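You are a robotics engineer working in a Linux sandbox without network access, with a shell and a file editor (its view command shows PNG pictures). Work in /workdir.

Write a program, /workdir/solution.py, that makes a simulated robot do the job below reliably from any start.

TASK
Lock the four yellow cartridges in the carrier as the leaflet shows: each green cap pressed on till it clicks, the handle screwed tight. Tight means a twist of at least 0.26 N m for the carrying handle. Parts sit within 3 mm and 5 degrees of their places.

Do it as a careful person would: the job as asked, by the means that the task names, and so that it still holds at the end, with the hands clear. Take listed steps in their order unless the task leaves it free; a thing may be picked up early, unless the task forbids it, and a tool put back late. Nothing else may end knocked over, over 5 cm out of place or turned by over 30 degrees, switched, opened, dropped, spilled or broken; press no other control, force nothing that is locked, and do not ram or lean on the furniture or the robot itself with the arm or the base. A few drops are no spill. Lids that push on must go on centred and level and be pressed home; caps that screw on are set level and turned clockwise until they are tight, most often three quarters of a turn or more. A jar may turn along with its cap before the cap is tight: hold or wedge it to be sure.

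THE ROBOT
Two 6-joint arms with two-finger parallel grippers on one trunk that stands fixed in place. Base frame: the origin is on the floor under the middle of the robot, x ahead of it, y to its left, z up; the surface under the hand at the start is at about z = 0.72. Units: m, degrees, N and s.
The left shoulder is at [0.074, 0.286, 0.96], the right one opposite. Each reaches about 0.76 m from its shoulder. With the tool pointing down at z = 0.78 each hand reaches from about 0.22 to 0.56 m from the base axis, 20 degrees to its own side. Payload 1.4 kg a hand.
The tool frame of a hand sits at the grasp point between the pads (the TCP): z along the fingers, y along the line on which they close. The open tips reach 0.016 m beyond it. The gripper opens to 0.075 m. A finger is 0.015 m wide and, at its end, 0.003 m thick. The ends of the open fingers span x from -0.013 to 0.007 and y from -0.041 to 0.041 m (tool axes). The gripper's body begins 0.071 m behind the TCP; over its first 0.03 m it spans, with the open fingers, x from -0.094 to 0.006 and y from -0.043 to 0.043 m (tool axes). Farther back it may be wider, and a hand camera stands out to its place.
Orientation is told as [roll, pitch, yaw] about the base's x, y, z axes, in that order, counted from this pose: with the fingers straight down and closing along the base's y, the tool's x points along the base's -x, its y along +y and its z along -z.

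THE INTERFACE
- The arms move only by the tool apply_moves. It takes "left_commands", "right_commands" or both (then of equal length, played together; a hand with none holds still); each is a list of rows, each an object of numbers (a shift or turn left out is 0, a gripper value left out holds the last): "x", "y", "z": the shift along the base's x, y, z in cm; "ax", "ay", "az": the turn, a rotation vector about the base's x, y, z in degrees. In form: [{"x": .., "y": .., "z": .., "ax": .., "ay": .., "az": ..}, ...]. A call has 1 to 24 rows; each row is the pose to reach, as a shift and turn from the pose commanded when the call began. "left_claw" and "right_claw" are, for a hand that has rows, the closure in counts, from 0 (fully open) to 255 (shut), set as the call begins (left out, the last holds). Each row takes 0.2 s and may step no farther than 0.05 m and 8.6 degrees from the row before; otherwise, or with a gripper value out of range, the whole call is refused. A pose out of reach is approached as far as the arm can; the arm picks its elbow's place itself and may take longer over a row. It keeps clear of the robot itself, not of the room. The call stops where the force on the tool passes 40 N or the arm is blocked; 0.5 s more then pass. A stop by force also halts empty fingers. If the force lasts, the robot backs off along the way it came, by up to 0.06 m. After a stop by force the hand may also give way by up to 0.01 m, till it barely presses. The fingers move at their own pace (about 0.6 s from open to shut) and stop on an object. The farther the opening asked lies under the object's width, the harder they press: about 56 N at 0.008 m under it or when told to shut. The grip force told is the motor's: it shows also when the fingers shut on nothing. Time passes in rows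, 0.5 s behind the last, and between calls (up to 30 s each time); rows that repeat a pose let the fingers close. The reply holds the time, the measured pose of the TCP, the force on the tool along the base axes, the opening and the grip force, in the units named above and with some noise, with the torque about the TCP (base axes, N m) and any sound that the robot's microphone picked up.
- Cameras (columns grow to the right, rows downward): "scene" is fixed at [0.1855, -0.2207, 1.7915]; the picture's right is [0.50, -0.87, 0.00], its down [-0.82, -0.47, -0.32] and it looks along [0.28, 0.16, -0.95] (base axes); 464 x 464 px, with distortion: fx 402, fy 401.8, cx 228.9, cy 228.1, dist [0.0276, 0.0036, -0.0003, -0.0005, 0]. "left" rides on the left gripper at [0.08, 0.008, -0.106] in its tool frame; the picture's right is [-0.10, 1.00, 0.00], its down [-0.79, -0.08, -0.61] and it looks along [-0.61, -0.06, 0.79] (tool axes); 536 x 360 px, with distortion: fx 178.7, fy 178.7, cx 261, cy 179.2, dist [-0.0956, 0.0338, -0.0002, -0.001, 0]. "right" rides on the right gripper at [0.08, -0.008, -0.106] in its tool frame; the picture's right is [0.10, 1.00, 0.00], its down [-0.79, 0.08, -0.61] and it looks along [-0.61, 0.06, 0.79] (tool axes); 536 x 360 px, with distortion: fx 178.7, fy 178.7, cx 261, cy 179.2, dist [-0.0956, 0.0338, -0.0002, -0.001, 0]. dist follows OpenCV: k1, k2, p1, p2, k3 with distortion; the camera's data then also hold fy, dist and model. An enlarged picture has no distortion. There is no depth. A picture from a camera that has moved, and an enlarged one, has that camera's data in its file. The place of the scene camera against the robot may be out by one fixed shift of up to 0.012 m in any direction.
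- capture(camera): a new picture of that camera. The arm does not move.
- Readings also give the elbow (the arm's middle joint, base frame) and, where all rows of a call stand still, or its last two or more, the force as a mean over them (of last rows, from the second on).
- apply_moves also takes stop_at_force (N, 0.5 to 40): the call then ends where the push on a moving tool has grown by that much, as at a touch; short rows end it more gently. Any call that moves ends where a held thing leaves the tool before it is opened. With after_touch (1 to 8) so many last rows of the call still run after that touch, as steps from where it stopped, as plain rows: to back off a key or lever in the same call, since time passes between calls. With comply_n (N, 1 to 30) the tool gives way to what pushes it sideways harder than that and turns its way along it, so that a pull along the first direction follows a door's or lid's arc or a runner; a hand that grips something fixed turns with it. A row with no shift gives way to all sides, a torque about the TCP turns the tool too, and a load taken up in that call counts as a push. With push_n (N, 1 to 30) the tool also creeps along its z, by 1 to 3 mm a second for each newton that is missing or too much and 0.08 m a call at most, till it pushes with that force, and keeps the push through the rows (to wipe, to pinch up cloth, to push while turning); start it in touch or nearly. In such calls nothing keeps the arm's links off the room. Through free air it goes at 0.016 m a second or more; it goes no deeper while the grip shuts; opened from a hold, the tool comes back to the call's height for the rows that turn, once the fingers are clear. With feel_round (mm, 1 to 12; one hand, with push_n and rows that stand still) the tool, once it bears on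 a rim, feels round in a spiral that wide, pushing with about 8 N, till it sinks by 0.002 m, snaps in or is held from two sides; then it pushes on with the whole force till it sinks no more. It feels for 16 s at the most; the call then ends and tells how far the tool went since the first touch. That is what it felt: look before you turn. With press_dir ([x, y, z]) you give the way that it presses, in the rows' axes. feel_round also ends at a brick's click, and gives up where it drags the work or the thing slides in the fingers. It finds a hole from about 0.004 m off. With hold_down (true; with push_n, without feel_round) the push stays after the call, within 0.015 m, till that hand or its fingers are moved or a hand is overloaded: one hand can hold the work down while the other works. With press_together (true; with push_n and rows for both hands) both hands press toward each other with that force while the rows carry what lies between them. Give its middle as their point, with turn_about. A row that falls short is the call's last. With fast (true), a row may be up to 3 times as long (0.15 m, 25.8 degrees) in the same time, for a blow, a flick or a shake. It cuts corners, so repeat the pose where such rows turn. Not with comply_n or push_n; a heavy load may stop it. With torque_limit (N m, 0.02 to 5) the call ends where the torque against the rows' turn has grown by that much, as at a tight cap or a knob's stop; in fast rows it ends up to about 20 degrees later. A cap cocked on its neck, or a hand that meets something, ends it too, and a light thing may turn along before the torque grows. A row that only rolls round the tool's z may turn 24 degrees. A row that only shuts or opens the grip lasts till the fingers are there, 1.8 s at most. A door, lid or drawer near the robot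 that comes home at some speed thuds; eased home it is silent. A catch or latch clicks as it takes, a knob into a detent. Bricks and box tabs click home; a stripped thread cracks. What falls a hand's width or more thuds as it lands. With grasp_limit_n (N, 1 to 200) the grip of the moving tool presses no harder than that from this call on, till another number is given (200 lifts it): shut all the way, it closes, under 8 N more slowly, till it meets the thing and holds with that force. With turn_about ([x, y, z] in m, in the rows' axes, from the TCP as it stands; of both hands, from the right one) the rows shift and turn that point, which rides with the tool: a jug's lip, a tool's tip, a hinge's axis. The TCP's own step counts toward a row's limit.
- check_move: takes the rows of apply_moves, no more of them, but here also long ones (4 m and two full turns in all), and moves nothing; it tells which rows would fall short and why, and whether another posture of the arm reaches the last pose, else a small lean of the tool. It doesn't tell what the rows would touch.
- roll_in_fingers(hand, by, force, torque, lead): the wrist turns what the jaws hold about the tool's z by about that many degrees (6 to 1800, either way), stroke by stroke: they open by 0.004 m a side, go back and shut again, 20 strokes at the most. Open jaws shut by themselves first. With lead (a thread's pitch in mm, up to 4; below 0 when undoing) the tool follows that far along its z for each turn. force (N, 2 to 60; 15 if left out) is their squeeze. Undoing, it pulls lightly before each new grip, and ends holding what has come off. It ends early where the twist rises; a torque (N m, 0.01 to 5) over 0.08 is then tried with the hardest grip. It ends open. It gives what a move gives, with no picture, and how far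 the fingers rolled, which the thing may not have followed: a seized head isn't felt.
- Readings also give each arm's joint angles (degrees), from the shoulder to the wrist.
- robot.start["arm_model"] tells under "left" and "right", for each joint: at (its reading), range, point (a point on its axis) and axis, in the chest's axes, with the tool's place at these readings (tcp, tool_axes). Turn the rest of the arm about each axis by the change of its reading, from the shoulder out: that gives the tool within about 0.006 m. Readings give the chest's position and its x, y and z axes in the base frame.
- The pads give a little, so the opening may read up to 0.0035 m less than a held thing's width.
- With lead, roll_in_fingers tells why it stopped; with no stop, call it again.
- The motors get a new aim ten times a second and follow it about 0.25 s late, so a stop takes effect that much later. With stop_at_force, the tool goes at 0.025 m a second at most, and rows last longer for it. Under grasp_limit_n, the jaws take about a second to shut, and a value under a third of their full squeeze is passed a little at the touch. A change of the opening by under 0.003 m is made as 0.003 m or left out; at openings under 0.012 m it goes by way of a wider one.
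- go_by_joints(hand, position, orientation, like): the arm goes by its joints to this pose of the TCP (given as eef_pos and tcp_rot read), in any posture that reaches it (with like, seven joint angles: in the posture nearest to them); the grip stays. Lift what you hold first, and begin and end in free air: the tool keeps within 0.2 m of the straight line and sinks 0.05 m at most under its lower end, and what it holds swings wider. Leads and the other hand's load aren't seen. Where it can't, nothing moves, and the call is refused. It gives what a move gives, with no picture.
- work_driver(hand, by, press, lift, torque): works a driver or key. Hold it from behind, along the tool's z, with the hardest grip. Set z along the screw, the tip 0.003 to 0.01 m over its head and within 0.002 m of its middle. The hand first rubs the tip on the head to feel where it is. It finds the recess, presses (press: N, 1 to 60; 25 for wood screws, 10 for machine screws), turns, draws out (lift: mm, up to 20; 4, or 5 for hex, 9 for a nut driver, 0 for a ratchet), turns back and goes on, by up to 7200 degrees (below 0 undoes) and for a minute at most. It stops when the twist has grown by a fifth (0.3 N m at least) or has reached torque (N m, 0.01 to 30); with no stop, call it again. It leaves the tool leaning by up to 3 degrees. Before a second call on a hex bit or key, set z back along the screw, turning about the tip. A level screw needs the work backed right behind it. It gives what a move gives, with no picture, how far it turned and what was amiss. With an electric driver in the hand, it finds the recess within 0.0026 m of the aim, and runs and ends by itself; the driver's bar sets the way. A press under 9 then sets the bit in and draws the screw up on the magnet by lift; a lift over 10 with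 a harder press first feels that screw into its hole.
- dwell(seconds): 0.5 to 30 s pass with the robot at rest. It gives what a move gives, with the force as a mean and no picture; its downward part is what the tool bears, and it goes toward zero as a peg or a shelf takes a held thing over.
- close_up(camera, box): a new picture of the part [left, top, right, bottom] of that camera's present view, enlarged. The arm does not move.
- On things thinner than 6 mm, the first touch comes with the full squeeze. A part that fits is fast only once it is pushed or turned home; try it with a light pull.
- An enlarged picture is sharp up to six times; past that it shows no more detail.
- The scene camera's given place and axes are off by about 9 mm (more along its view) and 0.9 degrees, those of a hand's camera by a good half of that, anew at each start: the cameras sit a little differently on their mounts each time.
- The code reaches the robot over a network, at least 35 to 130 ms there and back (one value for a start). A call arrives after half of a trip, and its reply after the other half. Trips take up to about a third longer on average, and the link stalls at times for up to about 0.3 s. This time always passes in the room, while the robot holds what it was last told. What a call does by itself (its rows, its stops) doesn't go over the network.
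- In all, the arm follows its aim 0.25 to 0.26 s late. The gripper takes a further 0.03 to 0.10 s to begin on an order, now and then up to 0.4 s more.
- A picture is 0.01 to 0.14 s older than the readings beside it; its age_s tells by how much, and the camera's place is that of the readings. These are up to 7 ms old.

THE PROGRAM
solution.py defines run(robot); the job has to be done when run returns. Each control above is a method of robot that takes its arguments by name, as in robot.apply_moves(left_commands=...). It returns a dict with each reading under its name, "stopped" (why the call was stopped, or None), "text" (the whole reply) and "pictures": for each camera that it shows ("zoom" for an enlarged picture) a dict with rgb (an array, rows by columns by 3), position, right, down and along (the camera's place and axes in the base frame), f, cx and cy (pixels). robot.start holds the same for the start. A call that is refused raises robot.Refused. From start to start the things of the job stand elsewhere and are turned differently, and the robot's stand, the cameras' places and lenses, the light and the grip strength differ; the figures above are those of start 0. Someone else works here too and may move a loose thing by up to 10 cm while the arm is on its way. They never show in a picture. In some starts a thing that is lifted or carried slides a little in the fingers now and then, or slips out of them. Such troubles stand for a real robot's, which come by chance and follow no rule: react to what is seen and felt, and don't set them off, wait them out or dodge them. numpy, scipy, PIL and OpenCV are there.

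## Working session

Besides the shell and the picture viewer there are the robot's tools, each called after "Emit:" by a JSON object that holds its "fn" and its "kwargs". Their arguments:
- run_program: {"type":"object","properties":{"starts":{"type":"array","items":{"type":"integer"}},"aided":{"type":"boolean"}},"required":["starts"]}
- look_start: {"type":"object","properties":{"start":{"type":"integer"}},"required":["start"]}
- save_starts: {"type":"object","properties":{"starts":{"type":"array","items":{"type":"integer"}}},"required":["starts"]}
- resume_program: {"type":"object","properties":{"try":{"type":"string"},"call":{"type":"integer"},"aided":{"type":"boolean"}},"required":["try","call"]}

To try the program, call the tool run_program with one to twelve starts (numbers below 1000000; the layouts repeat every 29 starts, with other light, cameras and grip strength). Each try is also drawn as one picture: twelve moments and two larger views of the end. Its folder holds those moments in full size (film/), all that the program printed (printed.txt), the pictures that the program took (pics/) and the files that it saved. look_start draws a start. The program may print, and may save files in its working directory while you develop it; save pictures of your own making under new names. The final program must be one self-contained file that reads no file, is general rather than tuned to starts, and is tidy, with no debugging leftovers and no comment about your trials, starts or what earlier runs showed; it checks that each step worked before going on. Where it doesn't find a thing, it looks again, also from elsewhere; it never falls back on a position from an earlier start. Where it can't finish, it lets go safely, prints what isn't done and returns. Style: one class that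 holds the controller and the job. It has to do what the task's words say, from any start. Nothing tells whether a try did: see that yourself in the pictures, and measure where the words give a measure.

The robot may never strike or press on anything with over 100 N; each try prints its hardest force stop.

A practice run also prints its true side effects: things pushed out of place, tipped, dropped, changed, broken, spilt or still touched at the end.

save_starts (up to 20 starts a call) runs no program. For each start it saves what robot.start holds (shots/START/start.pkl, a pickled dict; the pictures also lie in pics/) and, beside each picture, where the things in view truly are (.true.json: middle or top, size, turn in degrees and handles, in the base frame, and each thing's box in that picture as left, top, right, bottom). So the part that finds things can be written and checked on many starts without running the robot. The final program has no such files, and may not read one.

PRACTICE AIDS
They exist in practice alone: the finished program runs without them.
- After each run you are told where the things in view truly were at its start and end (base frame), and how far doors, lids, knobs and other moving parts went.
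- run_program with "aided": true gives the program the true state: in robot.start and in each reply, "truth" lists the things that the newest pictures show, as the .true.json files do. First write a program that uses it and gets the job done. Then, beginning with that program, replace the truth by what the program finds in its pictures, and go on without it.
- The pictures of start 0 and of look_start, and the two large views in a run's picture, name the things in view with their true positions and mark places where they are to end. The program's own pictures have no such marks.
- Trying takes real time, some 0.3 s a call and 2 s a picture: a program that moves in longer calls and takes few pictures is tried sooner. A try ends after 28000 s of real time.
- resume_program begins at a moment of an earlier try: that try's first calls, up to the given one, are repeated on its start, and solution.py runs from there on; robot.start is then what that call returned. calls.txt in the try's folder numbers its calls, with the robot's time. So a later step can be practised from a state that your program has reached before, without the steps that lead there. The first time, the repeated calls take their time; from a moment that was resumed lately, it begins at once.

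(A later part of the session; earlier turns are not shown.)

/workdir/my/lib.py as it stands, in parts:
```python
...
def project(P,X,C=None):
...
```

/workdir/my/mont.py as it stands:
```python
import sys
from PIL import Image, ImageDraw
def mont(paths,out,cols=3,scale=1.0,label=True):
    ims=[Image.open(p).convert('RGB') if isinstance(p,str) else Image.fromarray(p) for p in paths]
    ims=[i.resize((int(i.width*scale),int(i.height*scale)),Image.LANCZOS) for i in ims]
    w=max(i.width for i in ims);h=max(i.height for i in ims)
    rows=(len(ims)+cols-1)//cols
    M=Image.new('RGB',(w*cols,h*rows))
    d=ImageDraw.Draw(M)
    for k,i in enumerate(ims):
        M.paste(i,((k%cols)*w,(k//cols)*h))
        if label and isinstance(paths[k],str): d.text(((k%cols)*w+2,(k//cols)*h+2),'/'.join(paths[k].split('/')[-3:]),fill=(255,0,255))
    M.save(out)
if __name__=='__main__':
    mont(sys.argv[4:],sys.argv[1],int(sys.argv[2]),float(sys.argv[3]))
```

Emit:
{"fn": "run_program", "kwargs": {"starts": [5,8], "aided": true}}

```text
start 5: the program ran to its end; ended at 297 s after 181 calls; force stops 0; side effects: none; picture: runs/004_start5/film.png
truly, at the start (base frame, m): yellow gas cartridge middle [0.555, 0.307, 0.83], turned -131.0 degrees; yellow gas cartridge middle [0.606, 0.417, 0.83], turned -50.0 degrees; yellow gas cartridge middle [0.351, 0.203, 0.83], turned -4.0 degrees; yellow gas cartridge middle [0.468, 0.186, 0.83], turned -60.0 degrees; yoke plate middle [0.535, -0.315, 0.76], turned -90.0 degrees; carrying handle middle [0.375, -0.207, 0.748], turned 58.0 degrees; green stem cap middle [0.35, 0.0, 0.744], turned 56.0 degrees; green stem cap middle [0.635, -0.103, 0.744], turned 106.0 degrees; green stem cap middle [0.516, -0.168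, 0.744], turned -164.0 degrees; green stem cap middle [0.628, 0.035, 0.744], turned 154.0 degrees; carrier base middle [0.505, 0.02, 0.843], turned -90.0 degrees; cartridge board middle [0.485, 0.02, 0.733], turned -90.0 degrees
truly, at the end (base frame, m): yellow gas cartridge middle [0.555, 0.307, 0.83], turned -131.0 degrees; yellow gas cartridge middle [0.606, 0.417, 0.83], turned -50.0 degrees; yellow gas cartridge middle [0.351, 0.203, 0.83], turned -4.0 degrees; yellow gas cartridge middle [0.468, 0.186, 0.83], turned -60.0 degrees; yoke plate middle [0.535, -0.315, 0.76], turned -90.0 degrees; carrying handle middle [0.375, -0.207, 0.748], turned 58.0 degrees; green stem cap middle [0.35, 0.0, 0.744], turned 56.0 degrees; green stem cap middle [0.635, -0.103, 0.744], turned 106.0 degrees; green stem cap middle [0.516, -0.168, 0.744], turned -164.0 degrees; green stem cap middle [0.628, 0.035, 0.744], turned 154.0 degrees
 0.2] F [2.71, 1.37, 2.23] T [-0.03, 0.05, 0.08] w 0.075 0.1
9 t 217.8 p [0.2824 0.0533 1.0494] err [ 0.805  -0.8814  0.5844] [0.3 0.1 0.2] F [-0.58, -1.57, -1.28] T [0.02, -0.01, 0.04] w 0.075 0.1
10 t 221.1 p [ 0.3586 -0.1223  1.0445] err [ 2.5975  0.4393 -0.8377] [-0.3 -0.1  0.4] F [3.39, 2.15, 1.69] T [-0.03, -0.08, -0.03] w 0.075 0.0
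11 t 224.8 p [ 0.2514 -0.067   1.0529] err [ 0.7922  0.0186 -1.5132] [-0.3 -0.2 -0.3] F [1.78, 1.71, 0.82] T [0.0, -0.04, -0.03] w 0.075 0.1
12 t 230.2 p [ 0.4041 -0.3337  1.0265] err [-0.5176 -1.4098  0.6621] [-0.4  0.  -0. ] F [-1.58, 1.26, -0.81] T [0.04, 0.14, -0.07] w 0.075 0.1
13 t 233.2 p [ 0.4505 -0.2949  1.0646] err [-0.2614  0.8007 -2.1853] [0.2 0.5 0.2] F [5.01, -0.33, 3.66] T [0.02, 0.07, 0.03] w 0.075 0.0
14 t 236.1 p [ 0.3024 -0.1301  1.0437] err [ 2.9962 -0.6529 -1.4693] [ 0.1 -0.3  0.2] F [4.34, 1.27, 2.64] T [-0.01, -0.04, 0.04] w 0.075 0.0
15 t 243.8 p [0.2772 0.0769 1.0587] err [-0.3115 -1.4686  0.7591] [0.2 0.3 0.1] F [-2.6, -5.01, -3.87] T [0.0, 0.0, 0.03] w 0.075 0.1
16 t 247.0 p [0.2402 0.0112 1.0152] err [-0.1627 -0.0245 -1.9641] [-0.4  0.3 -0. ] F [0.93, 3.92, 1.85] T [0.1, 0.06, 0.0] w 0.075 0.0
17 t 252.6 p [ 0.3335 -0.271   1.0743] err [0.4409 0.31   0.5065] [-0.1 -0.2 -0.2] F [0.92, 1.1, -0.12] T [0.01, -0.06, -0.01] w 0.075 0.0
18 t 256.1 p [ 0.2699 -0.0908  1.0432] err [-0.2591 -1.481   0.3898] [-0.4  0.1 -0. ] F [1.11, 0.0, 1.79] T [-0.06, -0.02, 0.0] w 0.075 0.1
19 t 262.4 p [ 0.3541 -0.0972  1.0409] err [-1.8398 -1.1305 -1.3942] [-0.2  0.7 -0.3] F [-1.41, -0.96, -1.25] T [-0.02, 0.01, -0.04] w 0.075 0.1
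20 t 265.0 p [ 0.2543 -0.1635  1.0149] err [ 3.0817  0.1253 -0.2287] [-0.4 -0.5  0.3] F [2.5, 1.41, 2.23] T [-0.03, -0.06, 0.07] w 0.075 0.0
21 t 271.5 p [ 0.5423 -0.2373  1.075 ] err [0.2549 1.5497 1.5105] [ 0.2 -0.   0.3] F [-3.73, 0.24, -2.75] T [0.05, -0.02, 0.01] w 0.075 0.1
22 t 276.9 p [ 0.3848 -0.2487  1.0524] err [ 0.562   0.4255 -2.0824] [-0.1  0.2  0.3] F [0.59, 0.27, -0.31] T [-0.04, -0.05, 0.03] w 0.075 0.1
23 t 280.0 p [ 0.2685 -0.1357  1.0747] err [-1.5498  0.433   0.1307] [-0.1  0.4 -0. ] F [3.15, 0.57, 3.69] T [-0.02, 0.09, 0.0] w 0.075 0.1
24 t 284.6 p [ 0.3522 -0.1119  1.0391] err [-1.5431 -2.1057  0.0423] [0.  0.3 0.2] F [-2.06, -3.29, -2.28] T [0.0, -0.01, 0.03] w 0.075 0.1
25 t 292.9 p [ 0.3164 -0.2281  1.0356] err [0.7179 0.2353 0.8951] [-0.2  0.1 -0.2] F [1.1, 1.3, 1.61] T [0.0, 0.02, -0.01] w 0.075 0.2
   !! {'the right forearm leant on something, up to 11 N': ''}

start 8: the program ran to its end; ended at 298 s after 182 calls; force stops 0; side effects: none; picture: runs/004_start8/film.png
truly, at the start (base frame, m): yellow gas cartridge middle [0.39, 0.202, 0.83], turned 152.0 degrees; yellow gas cartridge middle [0.467, 0.336, 0.83], turned 179.0 degrees; yellow gas cartridge middle [0.207, 0.139, 0.83], turned 110.0 degrees; yellow gas cartridge middle [0.289, 0.365, 0.83], turned 122.0 degrees; yoke plate middle [0.385, -0.315, 0.76], turned -90.0 degrees; carrying handle middle [0.476, -0.166, 0.748], turned 178.0 degrees; green stem cap middle [0.27, -0.16, 0.744], turned 38.0 degrees; green stem cap middle [0.355, -0.205, 0.744], turned 145.0 degrees; green stem cap middle [0.396, -0.094, 0.744], turned -126.0 degrees; green stem cap middle [0.179, -0.263, 0.744], turned -92.0 degrees; carrier base middle [0.355, 0.02,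 0.843], turned -90.0 degrees; cartridge board middle [0.335, 0.02, 0.733], turned -90.0 degrees; carrier leaflet middle [0.68, -0.171, 0.853], turned -81.0 degrees
truly, at the end (base frame, m): yellow gas cartridge middle [0.39, 0.202, 0.83], turned 152.0 degrees; yellow gas cartridge middle [0.467, 0.336, 0.83], turned 179.0 degrees; yellow gas cartridge middle [0.207, 0.139, 0.83], turned 110.0 degrees; yellow gas cartridge middle [0.289, 0.365, 0.83], turned 122.0 degrees; yoke plate middle [0.385, -0.315, 0.76], turned -90.0 degrees; carrying handle middle [0.476, -0.166, 0.748], turned 178.0 degrees; green stem cap middle [0.27, -0.16, 0.744], turned 38.0 degrees; green stem cap middle [0.355, -0.205, 0.744], turned 145.0 degrees; green stem cap middle [0.396, -0.094, 0.744], turned -126.0 degrees; green stem cap middle [0.179, -0.263, 0.744], turned -92.0 degrees
1, -0.04] w 0.075 0.0
9 t 198.2 p [ 0.2653 -0.211   1.042 ] err [0.9695 1.5141 0.0567] [ 0.5 -0.3 -0.5] F [1.05, 0.11, 1.46] T [0.06, -0.03, -0.03] w 0.075 0.1
10 t 205.6 p [ 0.3429 -0.0758  1.0142] err [-1.0676 -2.2981 -0.2271] [-0.2  0.2  0.1] F [-2.0, -3.42, -1.45] T [-0.01, 0.03, 0.05] w 0.075 0.1
11 t 212.1 p [ 0.2531 -0.1109  1.0138] err [1.2901 0.0177 0.0093] [ 0.2 -0.3 -0.3] F [0.57, 0.95, 0.95] T [-0.02, -0.09, -0.05] w 0.075 0.1
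12 t 217.6 p [ 0.2674 -0.2404  1.0439] err [ 1.1434 -1.1991 -1.9216] [-0.3 -0.   0.3] F [2.07, 0.88, -0.27] T [-0.02, -0.05, 0.02] w 0.075 0.1
13 t 222.5 p [ 0.4456 -0.3225  1.0361] err [-3.1024  1.5424 -1.0115] [0.2 0.3 0. ] F [-1.02, 0.93, -0.53] T [-0.01, 0.09, -0.01] w 0.075 0.2
14 t 227.6 p [ 0.3513 -0.0502  1.0438] err [ 0.6153 -0.6068  0.367 ] [ 0.5 -0.2  0.1] F [-0.62, -1.29, -0.58] T [0.04, 0.01, 0.03] w 0.075 0.1
15 t 232.9 p [ 0.2438 -0.1572  1.0489] err [-1.8862  0.0696 -0.2932] [-0.3  0.3  0.7] F [1.26, 2.12, 2.47] T [-0.02, 0.02, 0.01] w 0.075 0.1
16 t 243.6 p [ 0.3927 -0.2373  1.0628] err [-0.3673 -0.7863  0.0266] [-0.1 -0.1 -0.1] F [-0.95, 0.41, -0.46] T [-0.03, -0.01, -0.05] w 0.075 0.0
17 t 253.5 p [ 0.2958 -0.1054  1.0366] err [-0.7327 -1.2219 -1.2223] [-0.2  0.5  0.1] F [2.74, 1.06, 1.98] T [-0.02, 0.04, 0.06] w 0.075 0.1
18 t 260.7 p [ 0.294  -0.1267  1.0249] err [ 0.4227 -0.0672  0.4438] [-0.  -0.7 -0.4] F [-1.42, 0.56, -0.04] T [0.01, -0.05, -0.02] w 0.075 0.0
19 t 263.6 p [ 0.29   -0.1958  1.1067] err [-0.9239  0.6258  1.0085] [ 0.4  0.6 -0.1] F [0.44, 1.39, 1.35] T [-0.04, 0.01, -0.01] w 0.075 0.0
20 t 267.5 p [ 0.4967 -0.3034  1.0197] err [-3.9811 -1.2421 -0.4237] [-0.3  0.3 -0.3] F [-4.83, 1.39, -2.84] T [0.01, 0.05, -0.03] w 0.075 0.1
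21 t 274.9 p [ 0.3337 -0.1112  1.0728] err [ 1.5687  0.5667 -2.6549] [ 0.2 -0.  -0. ] F [-0.51, -1.82, -2.51] T [0.01, -0.13, 0.08] w 0.075 0.1
22 t 277.3 p [ 0.2629 -0.1331  1.0572] err [ 0.0826 -0.1304 -2.4829] [-0.4  0.2 -0.3] F [1.69, 3.0, 3.02] T [-0.02, 0.02, -0.03] w 0.075 0.1
23 t 285.3 p [ 0.4704 -0.34    1.0677] err [-2.2245 -0.2736  1.1143] [-0.1  0.3 -0.3] F [-4.65, 2.68, -3.63] T [-0.02, 0.03, -0.04] w 0.075 0.0
24 t 290.4 p [ 0.382  -0.089   1.0344] err [ 0.3359  0.8048 -2.9646] [-0.3  0.4  0.4] F [1.56, 0.48, 0.36] T [-0.02, 0.05, 0.03] w 0.075 0.1
25 t 294.0 p [ 0.2492 -0.2255  1.0219] err [ 1.3324 -0.7321 -0.3297] [-0.2 -0.5  0.2] F [1.2, 0.88, 0.58] T [-0.04, -0.04, 0.01] w 0.075 0.0
   !! {'the right forearm leant on something, up to 10 N': ''}
```

```bash
cd /workdir; grep -n -B1 -A1 '!!' runs/004_start*/printed.txt | cut -c1-220; python3 my/mont.py my/a.png 3 1.1 runs/004_start5/film/11*.png runs/004_start8/film/11*.png shots/6/pics/000_scene.png shots/17/pics/000_scene.png shots/13/pics/000_scene.png shots/18/pics/000_scene.png
```

```text
runs/004_start5/printed.txt-1- t 3.8 p [0.2993 0.4504 1.0789] err [-0.7  0.4 -1.1] [-0.2  0.3 -0.1] F [0.9, 2.1, 1.1] T [-0.08, 0.02, -0.09] w 0.075 0.1
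runs/004_start5/printed.txt:2:   !! {'the right forearm leant on something, up to 12 N': ''}
runs/004_start5/printed.txt-3- t 10.5 p [ 0.3132 -0.4141  1.0787] err [13.2 35.9 -1.3] [ 4.7 -1.4  8.5] F [9.6, 14.2, 2.4] T [-0.29, 0.32, 0.49] w 0.0745 0.1
runs/004_start5/printed.txt:4:   !! {'the right forearm leant on something, up to 12 N': ''}
runs/004_start5/printed.txt-5-0 t 15.6 p [0.2605 0.186  1.0525] err [0.2499 1.078  0.6533] [ 0.2 -0.1  0.3] F [-0.22, 0.71, -0.72] T [0.0, 0.03, 0.01] w 0.075 0.1
runs/004_start5/printed.txt:6:   !! {'the right forearm leant on something, up to 10 N': ''}
runs/004_start5/printed.txt-7-1 t 19.2 p [0.29   0.0781 1.0359] err [-1.3734  1.4787  0.391 ] [0.  0.1 0.1] F [-0.55, 2.47, -1.08] T [0.03, 0.02, -0.04] w 0.075 0.0
runs/004_start5/printed.txt:8:   !! {'the right forearm leant on something, up to 10 N': ''}
runs/004_start5/printed.txt-9-2 t 22.5 p [0.3651 0.1277 1.0117] err [ 0.1327  0.9887 -0.1395] [ 0.4  0.2 -0. ] F [1.08, -1.28, 1.09] T [0.03, -0.01, 0.0] w 0.075 0.1
runs/004_start5/printed.txt:10:   !! {'the right forearm leant on something, up to 11 N': ''}
runs/004_start5/printed.txt-11-3 t 26.1 p [0.3577 0.2407 1.0127] err [-0.1248 -1.655  -0.2133] [-0.2 -0.3  0.3] F [-2.72, -0.38, -2.08] T [0.0, -0.02, 0.0] w 0.075 0.1
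runs/004_start5/printed.txt:12:   !! {'the right forearm leant on something, up to 10 N': ''}
runs/004_start5/printed.txt-13-4 t 31.2 p [0.2681 0.0005 1.0721] err [-0.3959  0.3719  0.2743] [-0.4  0.1 -0.4] F [0.24, 0.54, -0.16] T [-0.02, 0.03, -0.03] w 0.075 0.0
runs/004_start5/printed.txt:14:   !! {'the right forearm leant on something, up to 11 N': ''}
runs/004_start5/printed.txt-15-5 t 35.7 p [0.2654 0.0616 1.0195] err [ 0.52   -0.5187 -0.7946] [ 0.5 -0.1  0.3] F [2.57, -2.88, 2.5] T [0.02, -0.01, 0.07] w 0.075 0.0
runs/004_start5/printed.txt:16:   !! {'the right forearm leant on something, up to 11 N': ''}
runs/004_start5/printed.txt-17-6 t 40.3 p [0.4602 0.1777 1.0123] err [ 0.1342  0.3273 -1.2289] [0.  0.3 0.3] F [4.05, -1.35, 2.11] T [-0.01, 0.03, 0.03] w 0.075 0.0
runs/004_start5/printed.txt:18:   !! {'the right forearm leant on something, up to 10 N': ''}
runs/004_start5/printed.txt:19:   !! {'the right forearm leant on something, up to 11 N': ''}
runs/004_start5/printed.txt-20-7 t 51.2 p [ 0.2443 -0.0762  1.033 ] err [-0.5135  0.3207 -0.2538] [0.  0.2 0.1] F [-0.12, 1.39, -1.05] T [-0.04, -0.01, 0.0] w 0.075 0.0
runs/004_start5/printed.txt:21:   !! {'the right forearm leant on something, up to 11 N': ''}
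runs/004_start5/printed.txt:22:   !! {'the right forearm leant on something, up to 11 N': ''}
runs/004_start5/printed.txt-23-8 t 59.0 p [0.2814 0.099  1.0559] err [ 0.363   0.1318 -2.4376] [0.3 0.1 0.5] F [-0.64, -0.84, -1.18] T [0.05, -0.04, 0.0] w 0.075 0.0
runs/004_start5/printed.txt:24:   !! {'the right forearm leant on something, up to 11 N': ''}
runs/004_start5/printed.txt:25:   !! {'the right forearm leant on something, up to 11 N': ''}
runs/004_start5/printed.txt-26-9 t 66.7 p [0.4805 0.2748 1.0503] err [-2.1923 -0.0658  0.9793] [0.1 0.3 0.4] F [-3.15, -0.83, -1.77] T [0.06, 0.01, 0.03] w 0.075 0.0
runs/004_start5/printed.txt:27:   !! {'the right forearm leant on something, up to 10 N': ''}
runs/004_start5/printed.txt:28:   !! {'the right forearm leant on something, up to 11 N': ''}
runs/004_start5/printed.txt:29:   !! {'the right forearm leant on something, up to 10 N': ''}
runs/004_start5/printed.txt-30-10 t 79.0 p [0.3724 0.0574 1.1148] err [-0.0348 -0.5607 -2.3548] [ 0.1  0.3 -0.5] F [-1.22, 2.13, -3.13] T [-0.03, -0.01, -0.05] w 0.075 0.0
runs/004_start5/printed.txt:31:   !! {'the right forearm leant on something, up to 11 N': ''}
runs/004_start5/printed.txt-32-11 t 83.8 p [0.2607 0.0779 1.0251] err [1.1484 0.7237 0.0091] [0.5 0.3 0.8] F [2.79, -1.67, 2.04] T [0.02, 0.03, 0.06] w 0.075 0.1
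runs/004_start5/printed.txt:33:   !! {'the right forearm leant on something, up to 10 N': ''}
runs/004_start5/printed.txt:34:   !! {'the right forearm leant on something, up to 10 N': ''}
runs/004_start5/printed.txt-35-12 t 90.5 p [0.3308 0.3351 1.0394] err [1.432  1.797  0.3569] [ 0.1 -0.2  0.3] F [-0.08, -1.19, -0.49] T [-0.01, 0.05, 0.0] w 0.075 0.0
runs/004_start5/printed.txt:36:   !! {'the right forearm leant on something, up to 10 N': ''}
runs/004_start5/printed.txt:37:   !! {'the right forearm leant on something, up to 10 N': ''}
runs/004_start5/printed.txt-38-13 t 98.8 p [0.273  0.0912 1.0691] err [0.5463 0.2965 0.2597] [-0.2 -0.  -0.4] F [-0.92, 1.34, -1.7] T [-0.02, -0.03, 0.0] w 0.075 0.2
runs/004_start5/printed.txt:39:   !! {'the right forearm leant on something, up to 10 N': ''}
runs/004_start5/printed.txt:40:   !! {'the right forearm leant on something, up to 9 N': ''}
runs/004_start5/printed.txt-41-14 t 105.3 p [0.376  0.2092 1.0453] err [-1.2044  0.1342 -0.9255] [0.3 0.2 0.1] F [-2.49, -0.46, -2.13] T [-0.01, 0.0, 0.01] w 0.075 0.1
runs/004_start5/printed.txt:42:   !! {'the right forearm leant on something, up to 11 N': ''}
runs/004_start5/printed.txt-43-15 t 107.7 p [0.3853 0.2912 1.0514] err [ 0.2288 -0.6854 -0.8109] [ 0.5  0.6 -0.2] F [0.85, -0.07, 0.15] T [0.0, 0.01, -0.02] w 0.075 0.0
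runs/004_start5/printed.txt:44:   !! {'the right forearm leant on something, up to 11 N': ''}
runs/004_start5/printed.txt-45-16 t 112.6 p [0.3041 0.1701 1.0671] err [ 0.92    0.3395 -1.1935] [-0.3  0.1 -0.3] F [-0.13, 0.82, -1.46] T [-0.03, -0.03, -0.04] w 0.075 0.1
runs/004_start5/printed.txt:46:   !! {'the right forearm leant on something, up to 10 N': ''}
runs/004_start5/printed.txt-47-17 t 115.2 p [0.3017 0.124  1.0205] err [-0.9455  0.2446 -0.2713] [ 0.4  0.4 -0.1] F [2.11, -2.7, 2.56] T [0.01, 0.03, -0.06] w 0.075 0.0
runs/004_start5/printed.txt:48:   !! {'the right forearm leant on something, up to 11 N': ''}
runs/004_start5/printed.txt-49-18 t 117.9 p [0.271  0.1185 1.0479] err [ 0.4957  1.0738 -1.4946] [0.3 0.1 0.1] F [-0.61, -1.13, -1.31] T [0.08, 0.04, 0.04] w 0.075 0.1
runs/004_start5/printed.txt:50:   !! {'the right forearm leant on something, up to 11 N': ''}
runs/004_start5/printed.txt:51:   !! {'the right forearm leant on something, up to 10 N': ''}
runs/004_start5/printed.txt-52-19 t 124.4 p [0.3073 0.247  1.0869] err [ 0.6198 -0.2405 -0.6641] [0.1 0.1 0.4] F [-0.91, -0.27, -1.44] T [-0.05, -0.03, 0.02] w 0.075 0.2
runs/004_start5/printed.txt:53:   !! {'the right forearm leant on something, up to 10 N': ''}
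runs/004_start5/printed.txt:54:   !! {'the right forearm leant on something, up to 10 N': ''}
runs/004_start5/printed.txt-55-20 t 132.9 p [0.3469 0.0441 1.0979] err [0.0817 0.6671 0.6322] [ 0.   0.1 -0.2] F [-3.33, 4.48, -4.7] T [0.0, 0.04, -0.05] w 0.075 0.1
runs/004_start5/printed.txt:56:   !! {'the right forearm leant on something, up to 11 N': ''}
runs/004_start5/printed.txt-57-21 t 136.1 p [0.3964 0.2081 1.1043] err [ 1.2879 -1.6693 -0.5915] [-0.2 -0.   0.3] F [3.0, -1.77, 2.57] T [-0.04, -0.01, 0.02] w 0.075 0.1
runs/004_start5/printed.txt:58:   !! {'the right forearm leant on something, up to 11 N': ''}
runs/004_start5/printed.txt-59-22 t 139.7 p [0.2225 0.1309 1.0916] err [0.4002 0.718  1.7053] [0.2 0.  0.2] F [1.35, -2.3, 2.94] T [0.05, -0.01, 0.0] w 0.075 0.1
runs/004_start5/printed.txt:60:   !! {'the right forearm leant on something, up to 11 N': ''}
runs/004_start5/printed.txt-61-23 t 144.0 p [0.2954 0.1926 1.0404] err [-0.8104  1.0179  1.1895] [ 0.2  0.  -0.1] F [0.08, -0.69, 1.72] T [0.04, 0.03, 0.0] w 0.075 0.1
runs/004_start5/printed.txt:62:   !! {'the right forearm leant on something, up to 11 N': ''}
runs/004_start5/printed.txt-63-24 t 149.2 p [0.3656 0.2966 1.0461] err [-1.5275  0.1697 -0.6387] [ 0.  -0.1  0.2] F [-3.27, -1.39, -2.44] T [0.04, -0.03, 0.05] w 0.075 0.0
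runs/004_start5/printed.txt:64:   !! {'the right forearm leant on something, up to 11 N': ''}
runs/004_start5/printed.txt-65-25 t 154.3 p [0.3925 0.1711 1.02  ] err [-0.2146  0.642  -0.8111] [ 0.1  0.7 -0.2] F [1.26, -0.23, 1.14] T [-0.01, 0.03, -0.03] w 0.075 0.1
runs/004_start5/printed.txt:66:   !! {'the right forearm leant on something, up to 11 N': ''}
runs/004_start5/printed.txt:67:   !! {'the right forearm leant on something, up to 10 N': ''}
runs/004_start5/printed.txt-68-0 t 164.6 p [ 0.3566 -0.1336  1.0941] err [-2.0769 -1.0035 -1.1355] [-0.1  0.1 -0.2] F [0.57, -0.58, -0.12] T [-0.03, 0.02, -0.01] w 0.075 0.0
--
runs/004_start5/printed.txt-93-25 t 292.9 p [ 0.3164 -0.2281  1.0356] err [0.7179 0.2353 0.8951] [-0.2  0.1 -0.2] F [1.1, 1.3, 1.61] T [0.0, 0.02, -0.01] w 0.075 0.2
runs/004_start5/printed.txt:94:   !! {'the right forearm leant on something, up to 11 N': ''}
--
runs/004_start8/printed.txt-1- t 3.4 p [0.299  0.4478 1.0797] err [-1.  -2.2 -0.3] [-0.4  0.1 -0.1] F [-4.2, -2.2, -5.2] T [-0.04, -0.1, -0.11] w 0.075 0.1
runs/004_start8/printed.txt:2:   !! {'the right forearm leant on something, up to 5 N': ''}
runs/004_start8/printed.txt-3- t 8.3 p [ 0.3056 -0.4186  1.0793] err [ 5.6 31.4 -0.7] [ 4.2 -0.6  7.5] F [3.9, 12.4, -2.0] T [-0.65, 0.58, 0.66] w 0.0742 0.1
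runs/004_start8/printed.txt:4:   !! {'the right forearm leant on something, up to 5 N': ''}
runs/004_start8/printed.txt-5-0 t 13.4 p [0.2614 0.1854 1.0517] err [ 1.1499  0.478  -0.1467] [ 0.1 -0.3  0.3] F [3.14, 0.27, 2.77] T [0.03, -0.01, 0.01] w 0.075 0.0
runs/004_start8/printed.txt:6:   !! {'the right forearm leant on something, up to 7 N': ''}
runs/004_start8/printed.txt-7-1 t 17.1 p [0.291  0.0767 1.0343] err [-0.3734  0.0787 -1.209 ] [0.2 0.3 0. ] F [-1.06, 3.93, -2.59] T [0.02, 0.0, -0.02] w 0.075 0.0
runs/004_start8/printed.txt:8:   !! {'the right forearm leant on something, up to 7 N': ''}
runs/004_start8/printed.txt-9-2 t 21.4 p [0.358  0.2431 1.0134] err [0.1752 0.745  0.4867] [ 0.2 -0.2 -0.2] F [-4.51, 0.03, -2.74] T [0.05, -0.09, 0.01] w 0.075 0.1
runs/004_start8/printed.txt:10:   !! {'the right forearm leant on something, up to 7 N': ''}
runs/004_start8/printed.txt-11-3 t 25.1 p [0.266  0.0636 1.0201] err [ 1.12    1.4813 -0.1946] [ 0.1 -0.4  0.2] F [-3.88, 3.28, -2.83] T [0.0, -0.08, -0.04] w 0.075 0.1
runs/004_start8/printed.txt:12:   !! {'the right forearm leant on something, up to 8 N': ''}
runs/004_start8/printed.txt-13-4 t 29.8 p [0.4597 0.1765 1.0108] err [-0.3658 -0.8727 -2.7289] [0.3 0.5 0.3] F [-0.72, -0.25, -0.11] T [0.0, 0.0, 0.02] w 0.075 0.1
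runs/004_start8/printed.txt:14:   !! {'the right forearm leant on something, up to 7 N': ''}
runs/004_start8/printed.txt-15-5 t 34.5 p [0.2805 0.0982 1.0561] err [-0.537  -0.6682 -2.2376] [-0.1  0.2 -0.1] F [0.96, 0.62, -1.79] T [-0.03, 0.01, -0.01] w 0.075 0.1
runs/004_start8/printed.txt:16:   !! {'the right forearm leant on something, up to 7 N': ''}
runs/004_start8/printed.txt:17:   !! {'the right forearm leant on something, up to 8 N': ''}
runs/004_start8/printed.txt-18-6 t 42.5 p [0.4805 0.2745 1.0486] err [-2.1923 -0.3658 -0.7207] [ 0.2  0.2 -0.1] F [-6.19, -2.1, -3.84] T [0.05, 0.01, 0.02] w 0.075 0.1
runs/004_start8/printed.txt:19:   !! {'the right forearm leant on something, up to 7 N': ''}
runs/004_start8/printed.txt:20:   !! {'the right forearm leant on something, up to 7 N': ''}
runs/004_start8/printed.txt-21-7 t 50.6 p [0.2595 0.0769 1.0252] err [-0.0516 -0.2763  0.1091] [ 0.1  0.2 -0.2] F [3.55, -1.61, 2.73] T [-0.02, 0.04, 0.0] w 0.075 0.0
runs/004_start8/printed.txt:22:   !! {'the right forearm leant on something, up to 7 N': ''}
runs/004_start8/printed.txt:23:   !! {'the right forearm leant on something, up to 8 N': ''}
runs/004_start8/printed.txt-24-8 t 57.5 p [0.3308 0.3347 1.0389] err [ 1.432   1.397  -0.1431] [0.2 0.  0.3] F [2.75, -0.36, 2.01] T [0.06, 0.03, 0.03] w 0.075 0.0
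runs/004_start8/printed.txt:25:   !! {'the right forearm leant on something, up to 7 N': ''}
runs/004_start8/printed.txt:26:   !! {'the right forearm leant on something, up to 7 N': ''}
runs/004_start8/printed.txt-27-9 t 66.2 p [0.2721 0.0899 1.0693] err [-0.3537 -1.0035  0.4597] [-0.4  0.1 -0.3] F [-1.99, 3.76, -3.74] T [-0.02, 0.04, -0.05] w 0.075 0.1
runs/004_start8/printed.txt:28:   !! {'the right forearm leant on something, up to 7 N': ''}
runs/004_start8/printed.txt:29:   !! {'the right forearm leant on something, up to 7 N': ''}
runs/004_start8/printed.txt-30-10 t 73.0 p [0.3768 0.2102 1.047 ] err [-0.4044  1.1342  0.7745] [ 0.3 -0.2 -0. ] F [-1.19, -0.41, -0.43] T [0.03, 0.0, 0.02] w 0.075 0.0
runs/004_start8/printed.txt:31:   !! {'the right forearm leant on something, up to 7 N': ''}
runs/004_start8/printed.txt-32-11 t 78.5 p [0.3042 0.1696 1.0676] err [ 1.02   -0.1605 -0.6935] [ 0.1  0.4 -0.4] F [2.43, -0.87, 1.82] T [-0.02, 0.03, -0.07] w 0.075 0.0
runs/004_start8/printed.txt:33:   !! {'the right forearm leant on something, up to 7 N': ''}
runs/004_start8/printed.txt-34-12 t 81.2 p [0.303  0.1236 1.019 ] err [ 0.3545 -0.1554 -1.7713] [ 0.2  0.5 -0. ] F [2.53, -2.61, 1.41] T [-0.01, 0.01, 0.02] w 0.075 0.1
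runs/004_start8/printed.txt:35:   !! {'the right forearm leant on something, up to 7 N': ''}
runs/004_start8/printed.txt-36-13 t 84.1 p [0.271  0.1178 1.0473] err [ 0.4957  0.3738 -2.0946] [ 0.3 -0.2  0.2] F [-1.68, 0.86, -3.51] T [-0.03, -0.02, 0.02] w 0.075 0.0
runs/004_start8/printed.txt:37:   !! {'the right forearm leant on something, up to 7 N': ''}
runs/004_start8/printed.txt-38-14 t 86.8 p [0.2215 0.129  1.0887] err [-0.5998 -1.182  -1.1947] [-0.1  0.4  0.3] F [1.16, 0.52, -0.41] T [-0.05, 0.01, 0.01] w 0.075 0.1
runs/004_start8/printed.txt:39:   !! {'the right forearm leant on something, up to 7 N': ''}
runs/004_start8/printed.txt-40-15 t 91.3 p [0.2954 0.1911 1.0409] err [-0.8104 -0.4821  1.6895] [ 0.4 -0.2 -0.5] F [-1.23, -0.81, -0.17] T [0.0, 0.1, -0.09] w 0.075 0.0
runs/004_start8/printed.txt:41:   !! {'the right forearm leant on something, up to 7 N': ''}
runs/004_start8/printed.txt-42-16 t 96.6 p [0.3674 0.2961 1.0477] err [ 0.2725 -0.3303  0.9613] [ 0.1 -0.2  0. ] F [-2.76, -1.23, -2.57] T [0.02, -0.02, 0.03] w 0.075 0.1
runs/004_start8/printed.txt:43:   !! {'the right forearm leant on something, up to 7 N': ''}
runs/004_start8/printed.txt-44-17 t 99.3 p [0.3438 0.1735 1.0377] err [ 1.1382  0.4148 -0.0355] [0.4 0.2 0. ] F [2.59, 0.74, 1.35] T [0.03, 0.03, -0.02] w 0.075 0.1
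runs/004_start8/printed.txt:45:   !! {'the right forearm leant on something, up to 7 N': ''}
runs/004_start8/printed.txt-46-18 t 102.2 p [0.2803 0.0992 1.0564] err [1.2556 0.5919 0.2169] [-0.1 -0.1  0.3] F [-3.77, 2.35, -4.09] T [-0.03, -0.02, 0.02] w 0.075 0.1
runs/004_start8/printed.txt:47:   !! {'the right forearm leant on something, up to 7 N': ''}
runs/004_start8/printed.txt-48-19 t 105.8 p [0.5183 0.172  1.0326] err [-1.4044 -0.3179 -0.4297] [-0.3  0.3 -0.1] F [-5.62, 1.66, -3.26] T [0.01, 0.06, 0.0] w 0.075 0.1
runs/004_start8/printed.txt:49:   !! {'the right forearm leant on something, up to 7 N': ''}
runs/004_start8/printed.txt-50-20 t 109.1 p [0.4396 0.1933 1.0536] err [ 0.0895 -0.4449 -1.5801] [ 0.   0.5 -0.2] F [4.66, -0.69, 3.06] T [-0.02, 0.04, -0.07] w 0.075 0.2
runs/004_start8/printed.txt:51:   !! {'the right forearm leant on something, up to 7 N': ''}
runs/004_start8/printed.txt:52:   !! {'the right forearm leant on something, up to 7 N': ''}
runs/004_start8/printed.txt-53-21 t 117.7 p [ 0.2304 -0.0371  1.044 ] err [ 0.4272 -0.1502  1.384 ] [-0.4 -0.1 -0.3] F [-0.5, 2.25, -1.57] T [0.0, 0.02, -0.06] w 0.075 0.0
runs/004_start8/printed.txt:54:   !! {'the right forearm leant on something, up to 7 N': ''}
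runs/004_start8/printed.txt-55-22 t 121.4 p [0.3063 0.111  1.0477] err [-0.573  -0.2194 -0.3818] [ 0.6 -0.  -0.3] F [2.25, -1.76, 2.25] T [0.03, -0.03, 0.01] w 0.075 0.0
runs/004_start8/printed.txt:56:   !! {'the right forearm leant on something, up to 7 N': ''}
runs/004_start8/printed.txt:57:   !! {'the right forearm leant on something, up to 7 N': ''}
runs/004_start8/printed.txt-58-23 t 129.9 p [0.4038 0.3329 1.0262] err [-0.8176  0.6098  0.3621] [0.2 0.1 0.2] F [0.18, -1.01, 0.38] T [0.03, 0.0, 0.05] w 0.075 0.0
runs/004_start8/printed.txt:59:   !! {'the right forearm leant on something, up to 7 N': ''}
runs/004_start8/printed.txt-60-24 t 134.3 p [0.3006 0.1288 1.0435] err [ 1.1962 -0.6471 -1.6693] [ 0.1  0.2 -0.1] F [1.7, -0.5, -0.91] T [-0.06, -0.01, -0.04] w 0.075 0.0
runs/004_start8/printed.txt:61:   !! {'the right forearm leant on something, up to 7 N': ''}
runs/004_start8/printed.txt-62-25 t 139.0 p [0.3408 0.1523 1.033 ] err [-0.2608 -0.1446 -1.0506] [-0.5 -0.   0.1] F [-2.39, 2.34, -0.92] T [-0.05, -0.01, -0.01] w 0.075 0.1
runs/004_start8/printed.txt:63:   !! {'the right forearm leant on something, up to 7 N': ''}
runs/004_start8/printed.txt:64:   !! {'the right forearm leant on something, up to 7 N': ''}
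runs/004_start8/printed.txt:65:   !! {'the right forearm leant on something, up to 6 N': ''}
runs/004_start8/printed.txt-66-0 t 149.5 p [ 0.3334 -0.2719  1.0737] err [ 0.3409 -0.59   -0.0935] [ 0.2 -0.3 -0.1] F [0.07, -0.69, -0.17] T [0.04, -0.04, 0.03] w 0.075 0.1
--
runs/004_start8/printed.txt-91-25 t 294.0 p [ 0.2492 -0.2255  1.0219] err [ 1.3324 -0.7321 -0.3297] [-0.2 -0.5  0.2] F [1.2, 0.88, 0.58] T [-0.04, -0.04, 0.01] w 0.075 0.0
runs/004_start8/printed.txt:92:   !! {'the right forearm leant on something, up to 10 N': ''}
```

View /workdir/my/a.png

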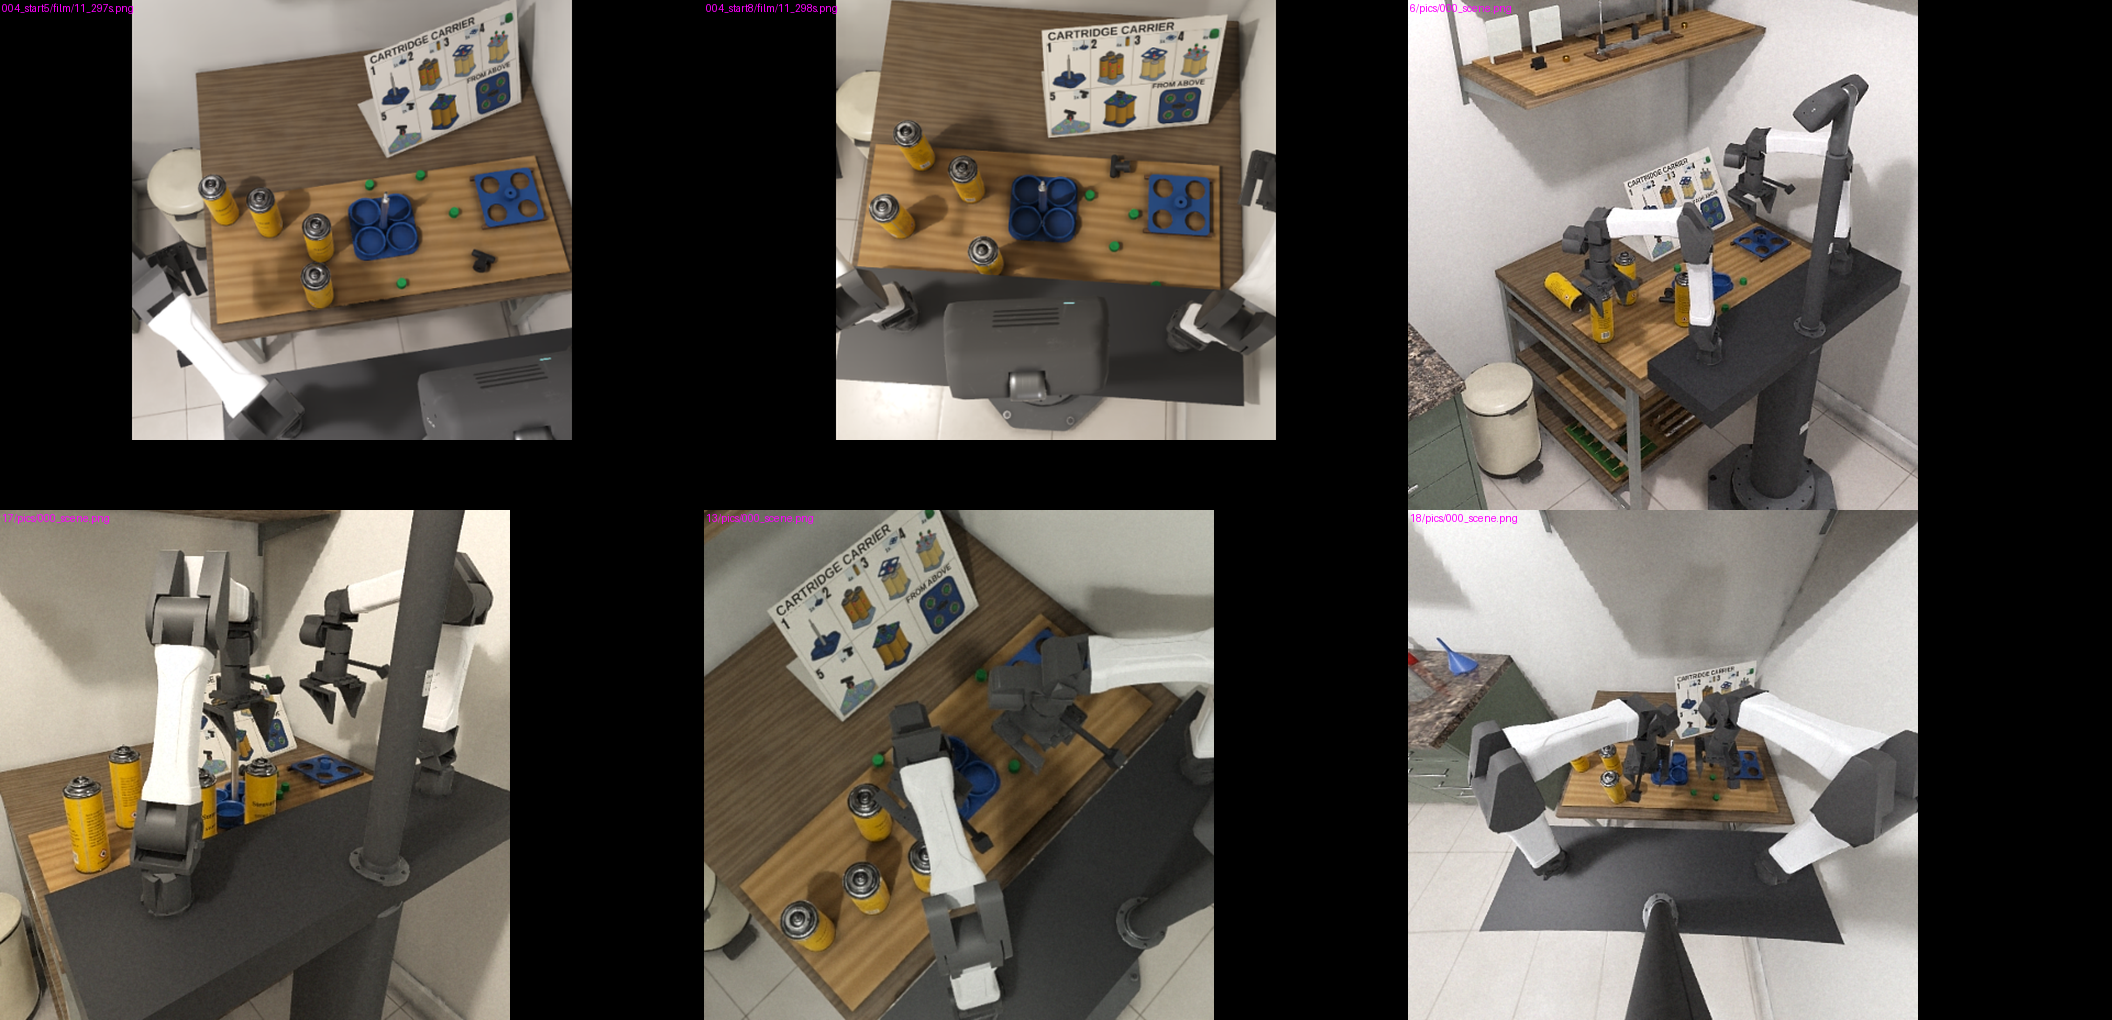

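```bash
cd /workdir/my; python3 - <<'E'
from lib import *
from mont import mont
L=pickle.load(open('../runs/004_start5/log.pkl','rb'))
mont([L[i]['pic']['rgb'] for i in [1,2,13,14,57,58]],'a.png',2,1.3)
E
```

```text
(no output)
```

View /workdir/my/a.png

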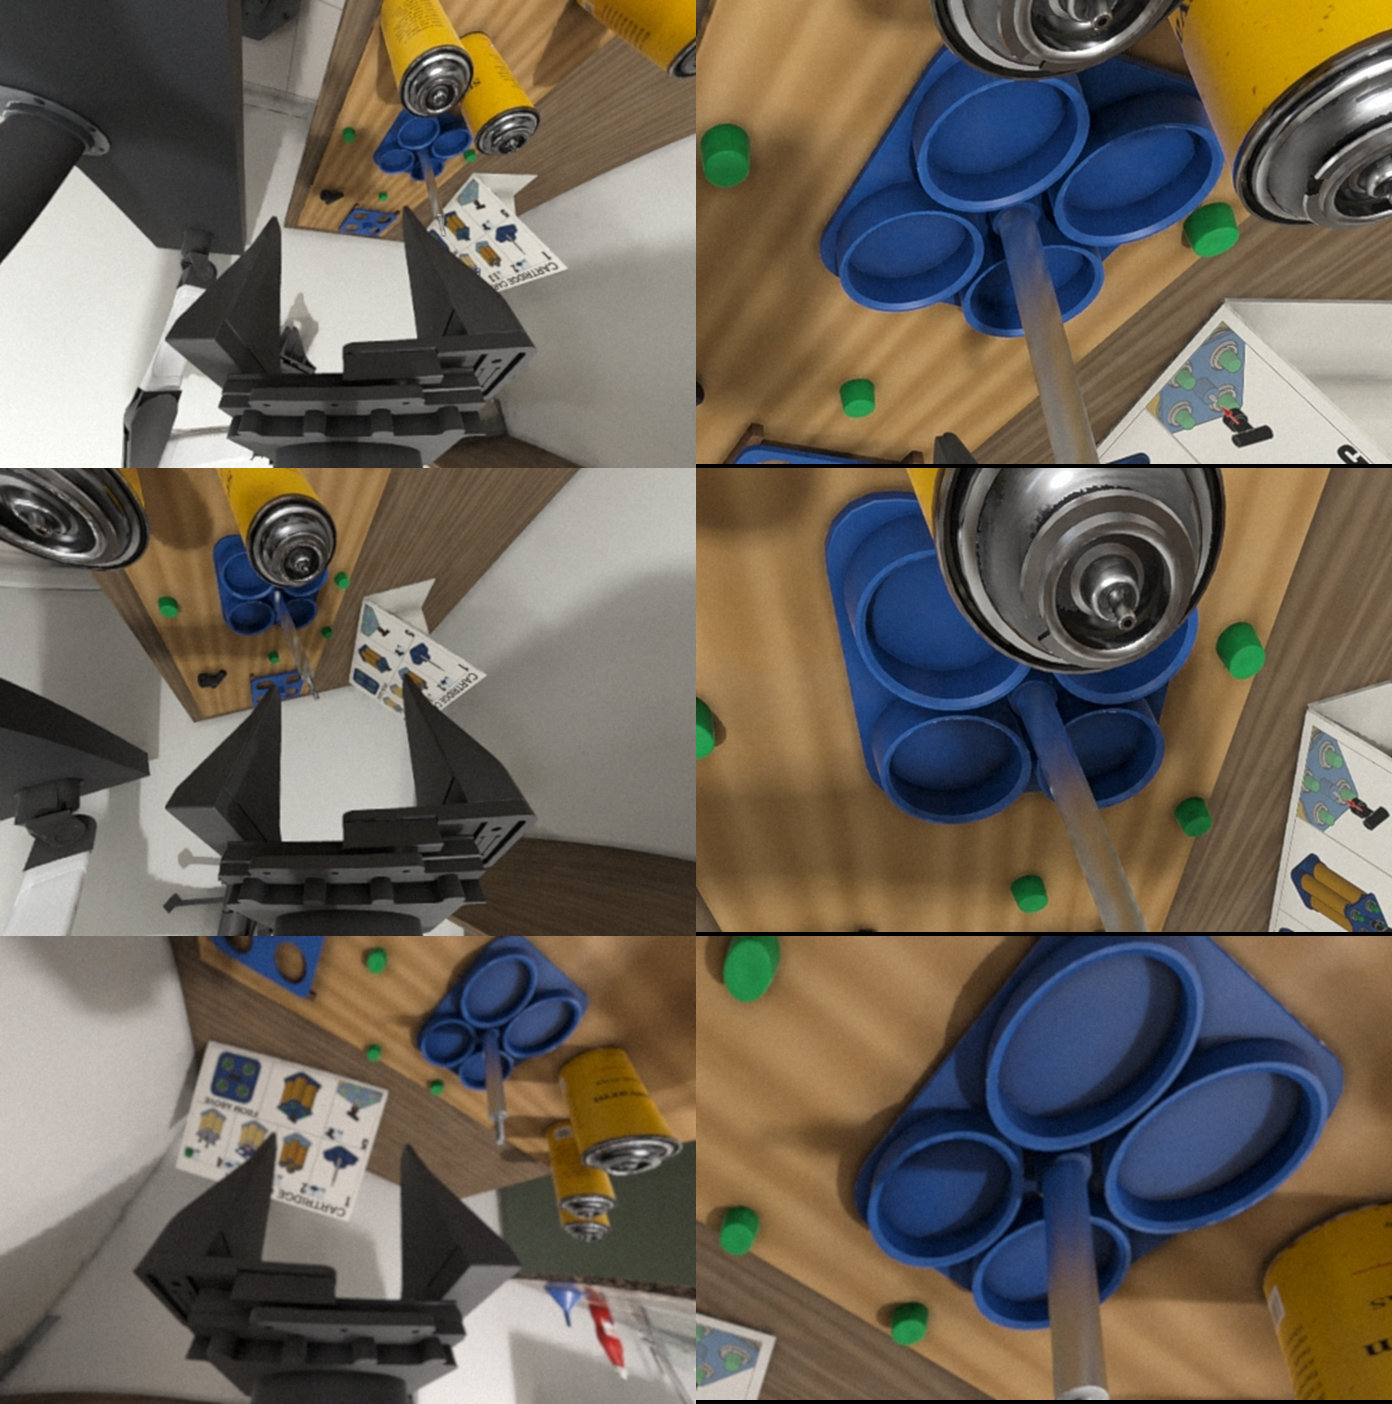

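```bash
cd /workdir/my; cat > sfm.py <<'E'
from lib import *
import cv2,sys
from scipy.optimize import least_squares
from scipy.sparse import lil_matrix
def norm_pts(P,u):
    K=np.array([[P['f'],0,P['cx']],[0,P.get('fy',P['f']),P['cy']],[0,0,1]])
    d=P.get('dist'); d=np.zeros(5) if d is None else np.array(d,float)
    return cv2.undistortPointsIter(u.reshape(-1,1,2).astype(np.float64),K,d,None,None,(3,30,1e-9)).reshape(-1,2)
def plane_view(P,C,z,x0,x1,y0,y1,res):
    X,Y=np.meshgrid(np.arange(x0,x1,res),np.arange(y0,y1,res))
    W=np.c_[X.ravel(),Y.ravel(),np.full(X.size,z)]
    u=project(P,W,C);Yc=(W-C[:3,3])@C[:3,:3]
    u[(Yc[:,2]<0.02)|(np.hypot(Yc[:,0],Yc[:,1])>2.3*Yc[:,2])]=-10
    return cv2.remap(P['rgb'],u[:,0].reshape(X.shape).astype(np.float32),u[:,1].reshape(X.shape).astype(np.float32),cv2.INTER_LINEAR)
def blobs(P,kind):
    hsv=cv2.cvtColor(P['rgb'],cv2.COLOR_RGB2HSV)
    m=((hsv[...,0]>50)&(hsv[...,0]<90)&(hsv[...,1]>110)&(hsv[...,2]>35)).astype(np.uint8)
    n,l,st,c=cv2.connectedComponentsWithStats(m)
    return [(c[i],st[i]) for i in range(1,n) if st[i,4]>12]
if __name__=='__main__':
    from mont import mont
    L=pickle.load(open('../runs/004_start5/log.pkl','rb'))
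    ims=[]
    tr=L[0]['truth']
    for i in [1,13,21,31,57,61,71,81,91]:
        P=L[i]['pic'];im=cv2.resize(P['rgb'],None,fx=2,fy=2)
        for o in L[i]['truth']:
            c=np.array(o['centre'])
            if o['name'].startswith('yellow'): c[2]=0.926
            if o['name']=='carrier base': c[2]=0.951
            u=project(P,c)[0]*2+0.5
            if abs(u).max()<3000: cv2.drawMarker(im,(int(u[0]),int(u[1])),(255,0,255),cv2.MARKER_CROSS,12,2)
        ims.append(im[:480,150:950])
    mont(ims,'a.png',3,0.75)
E
python3 sfm.py
```

```text
(no output)
```

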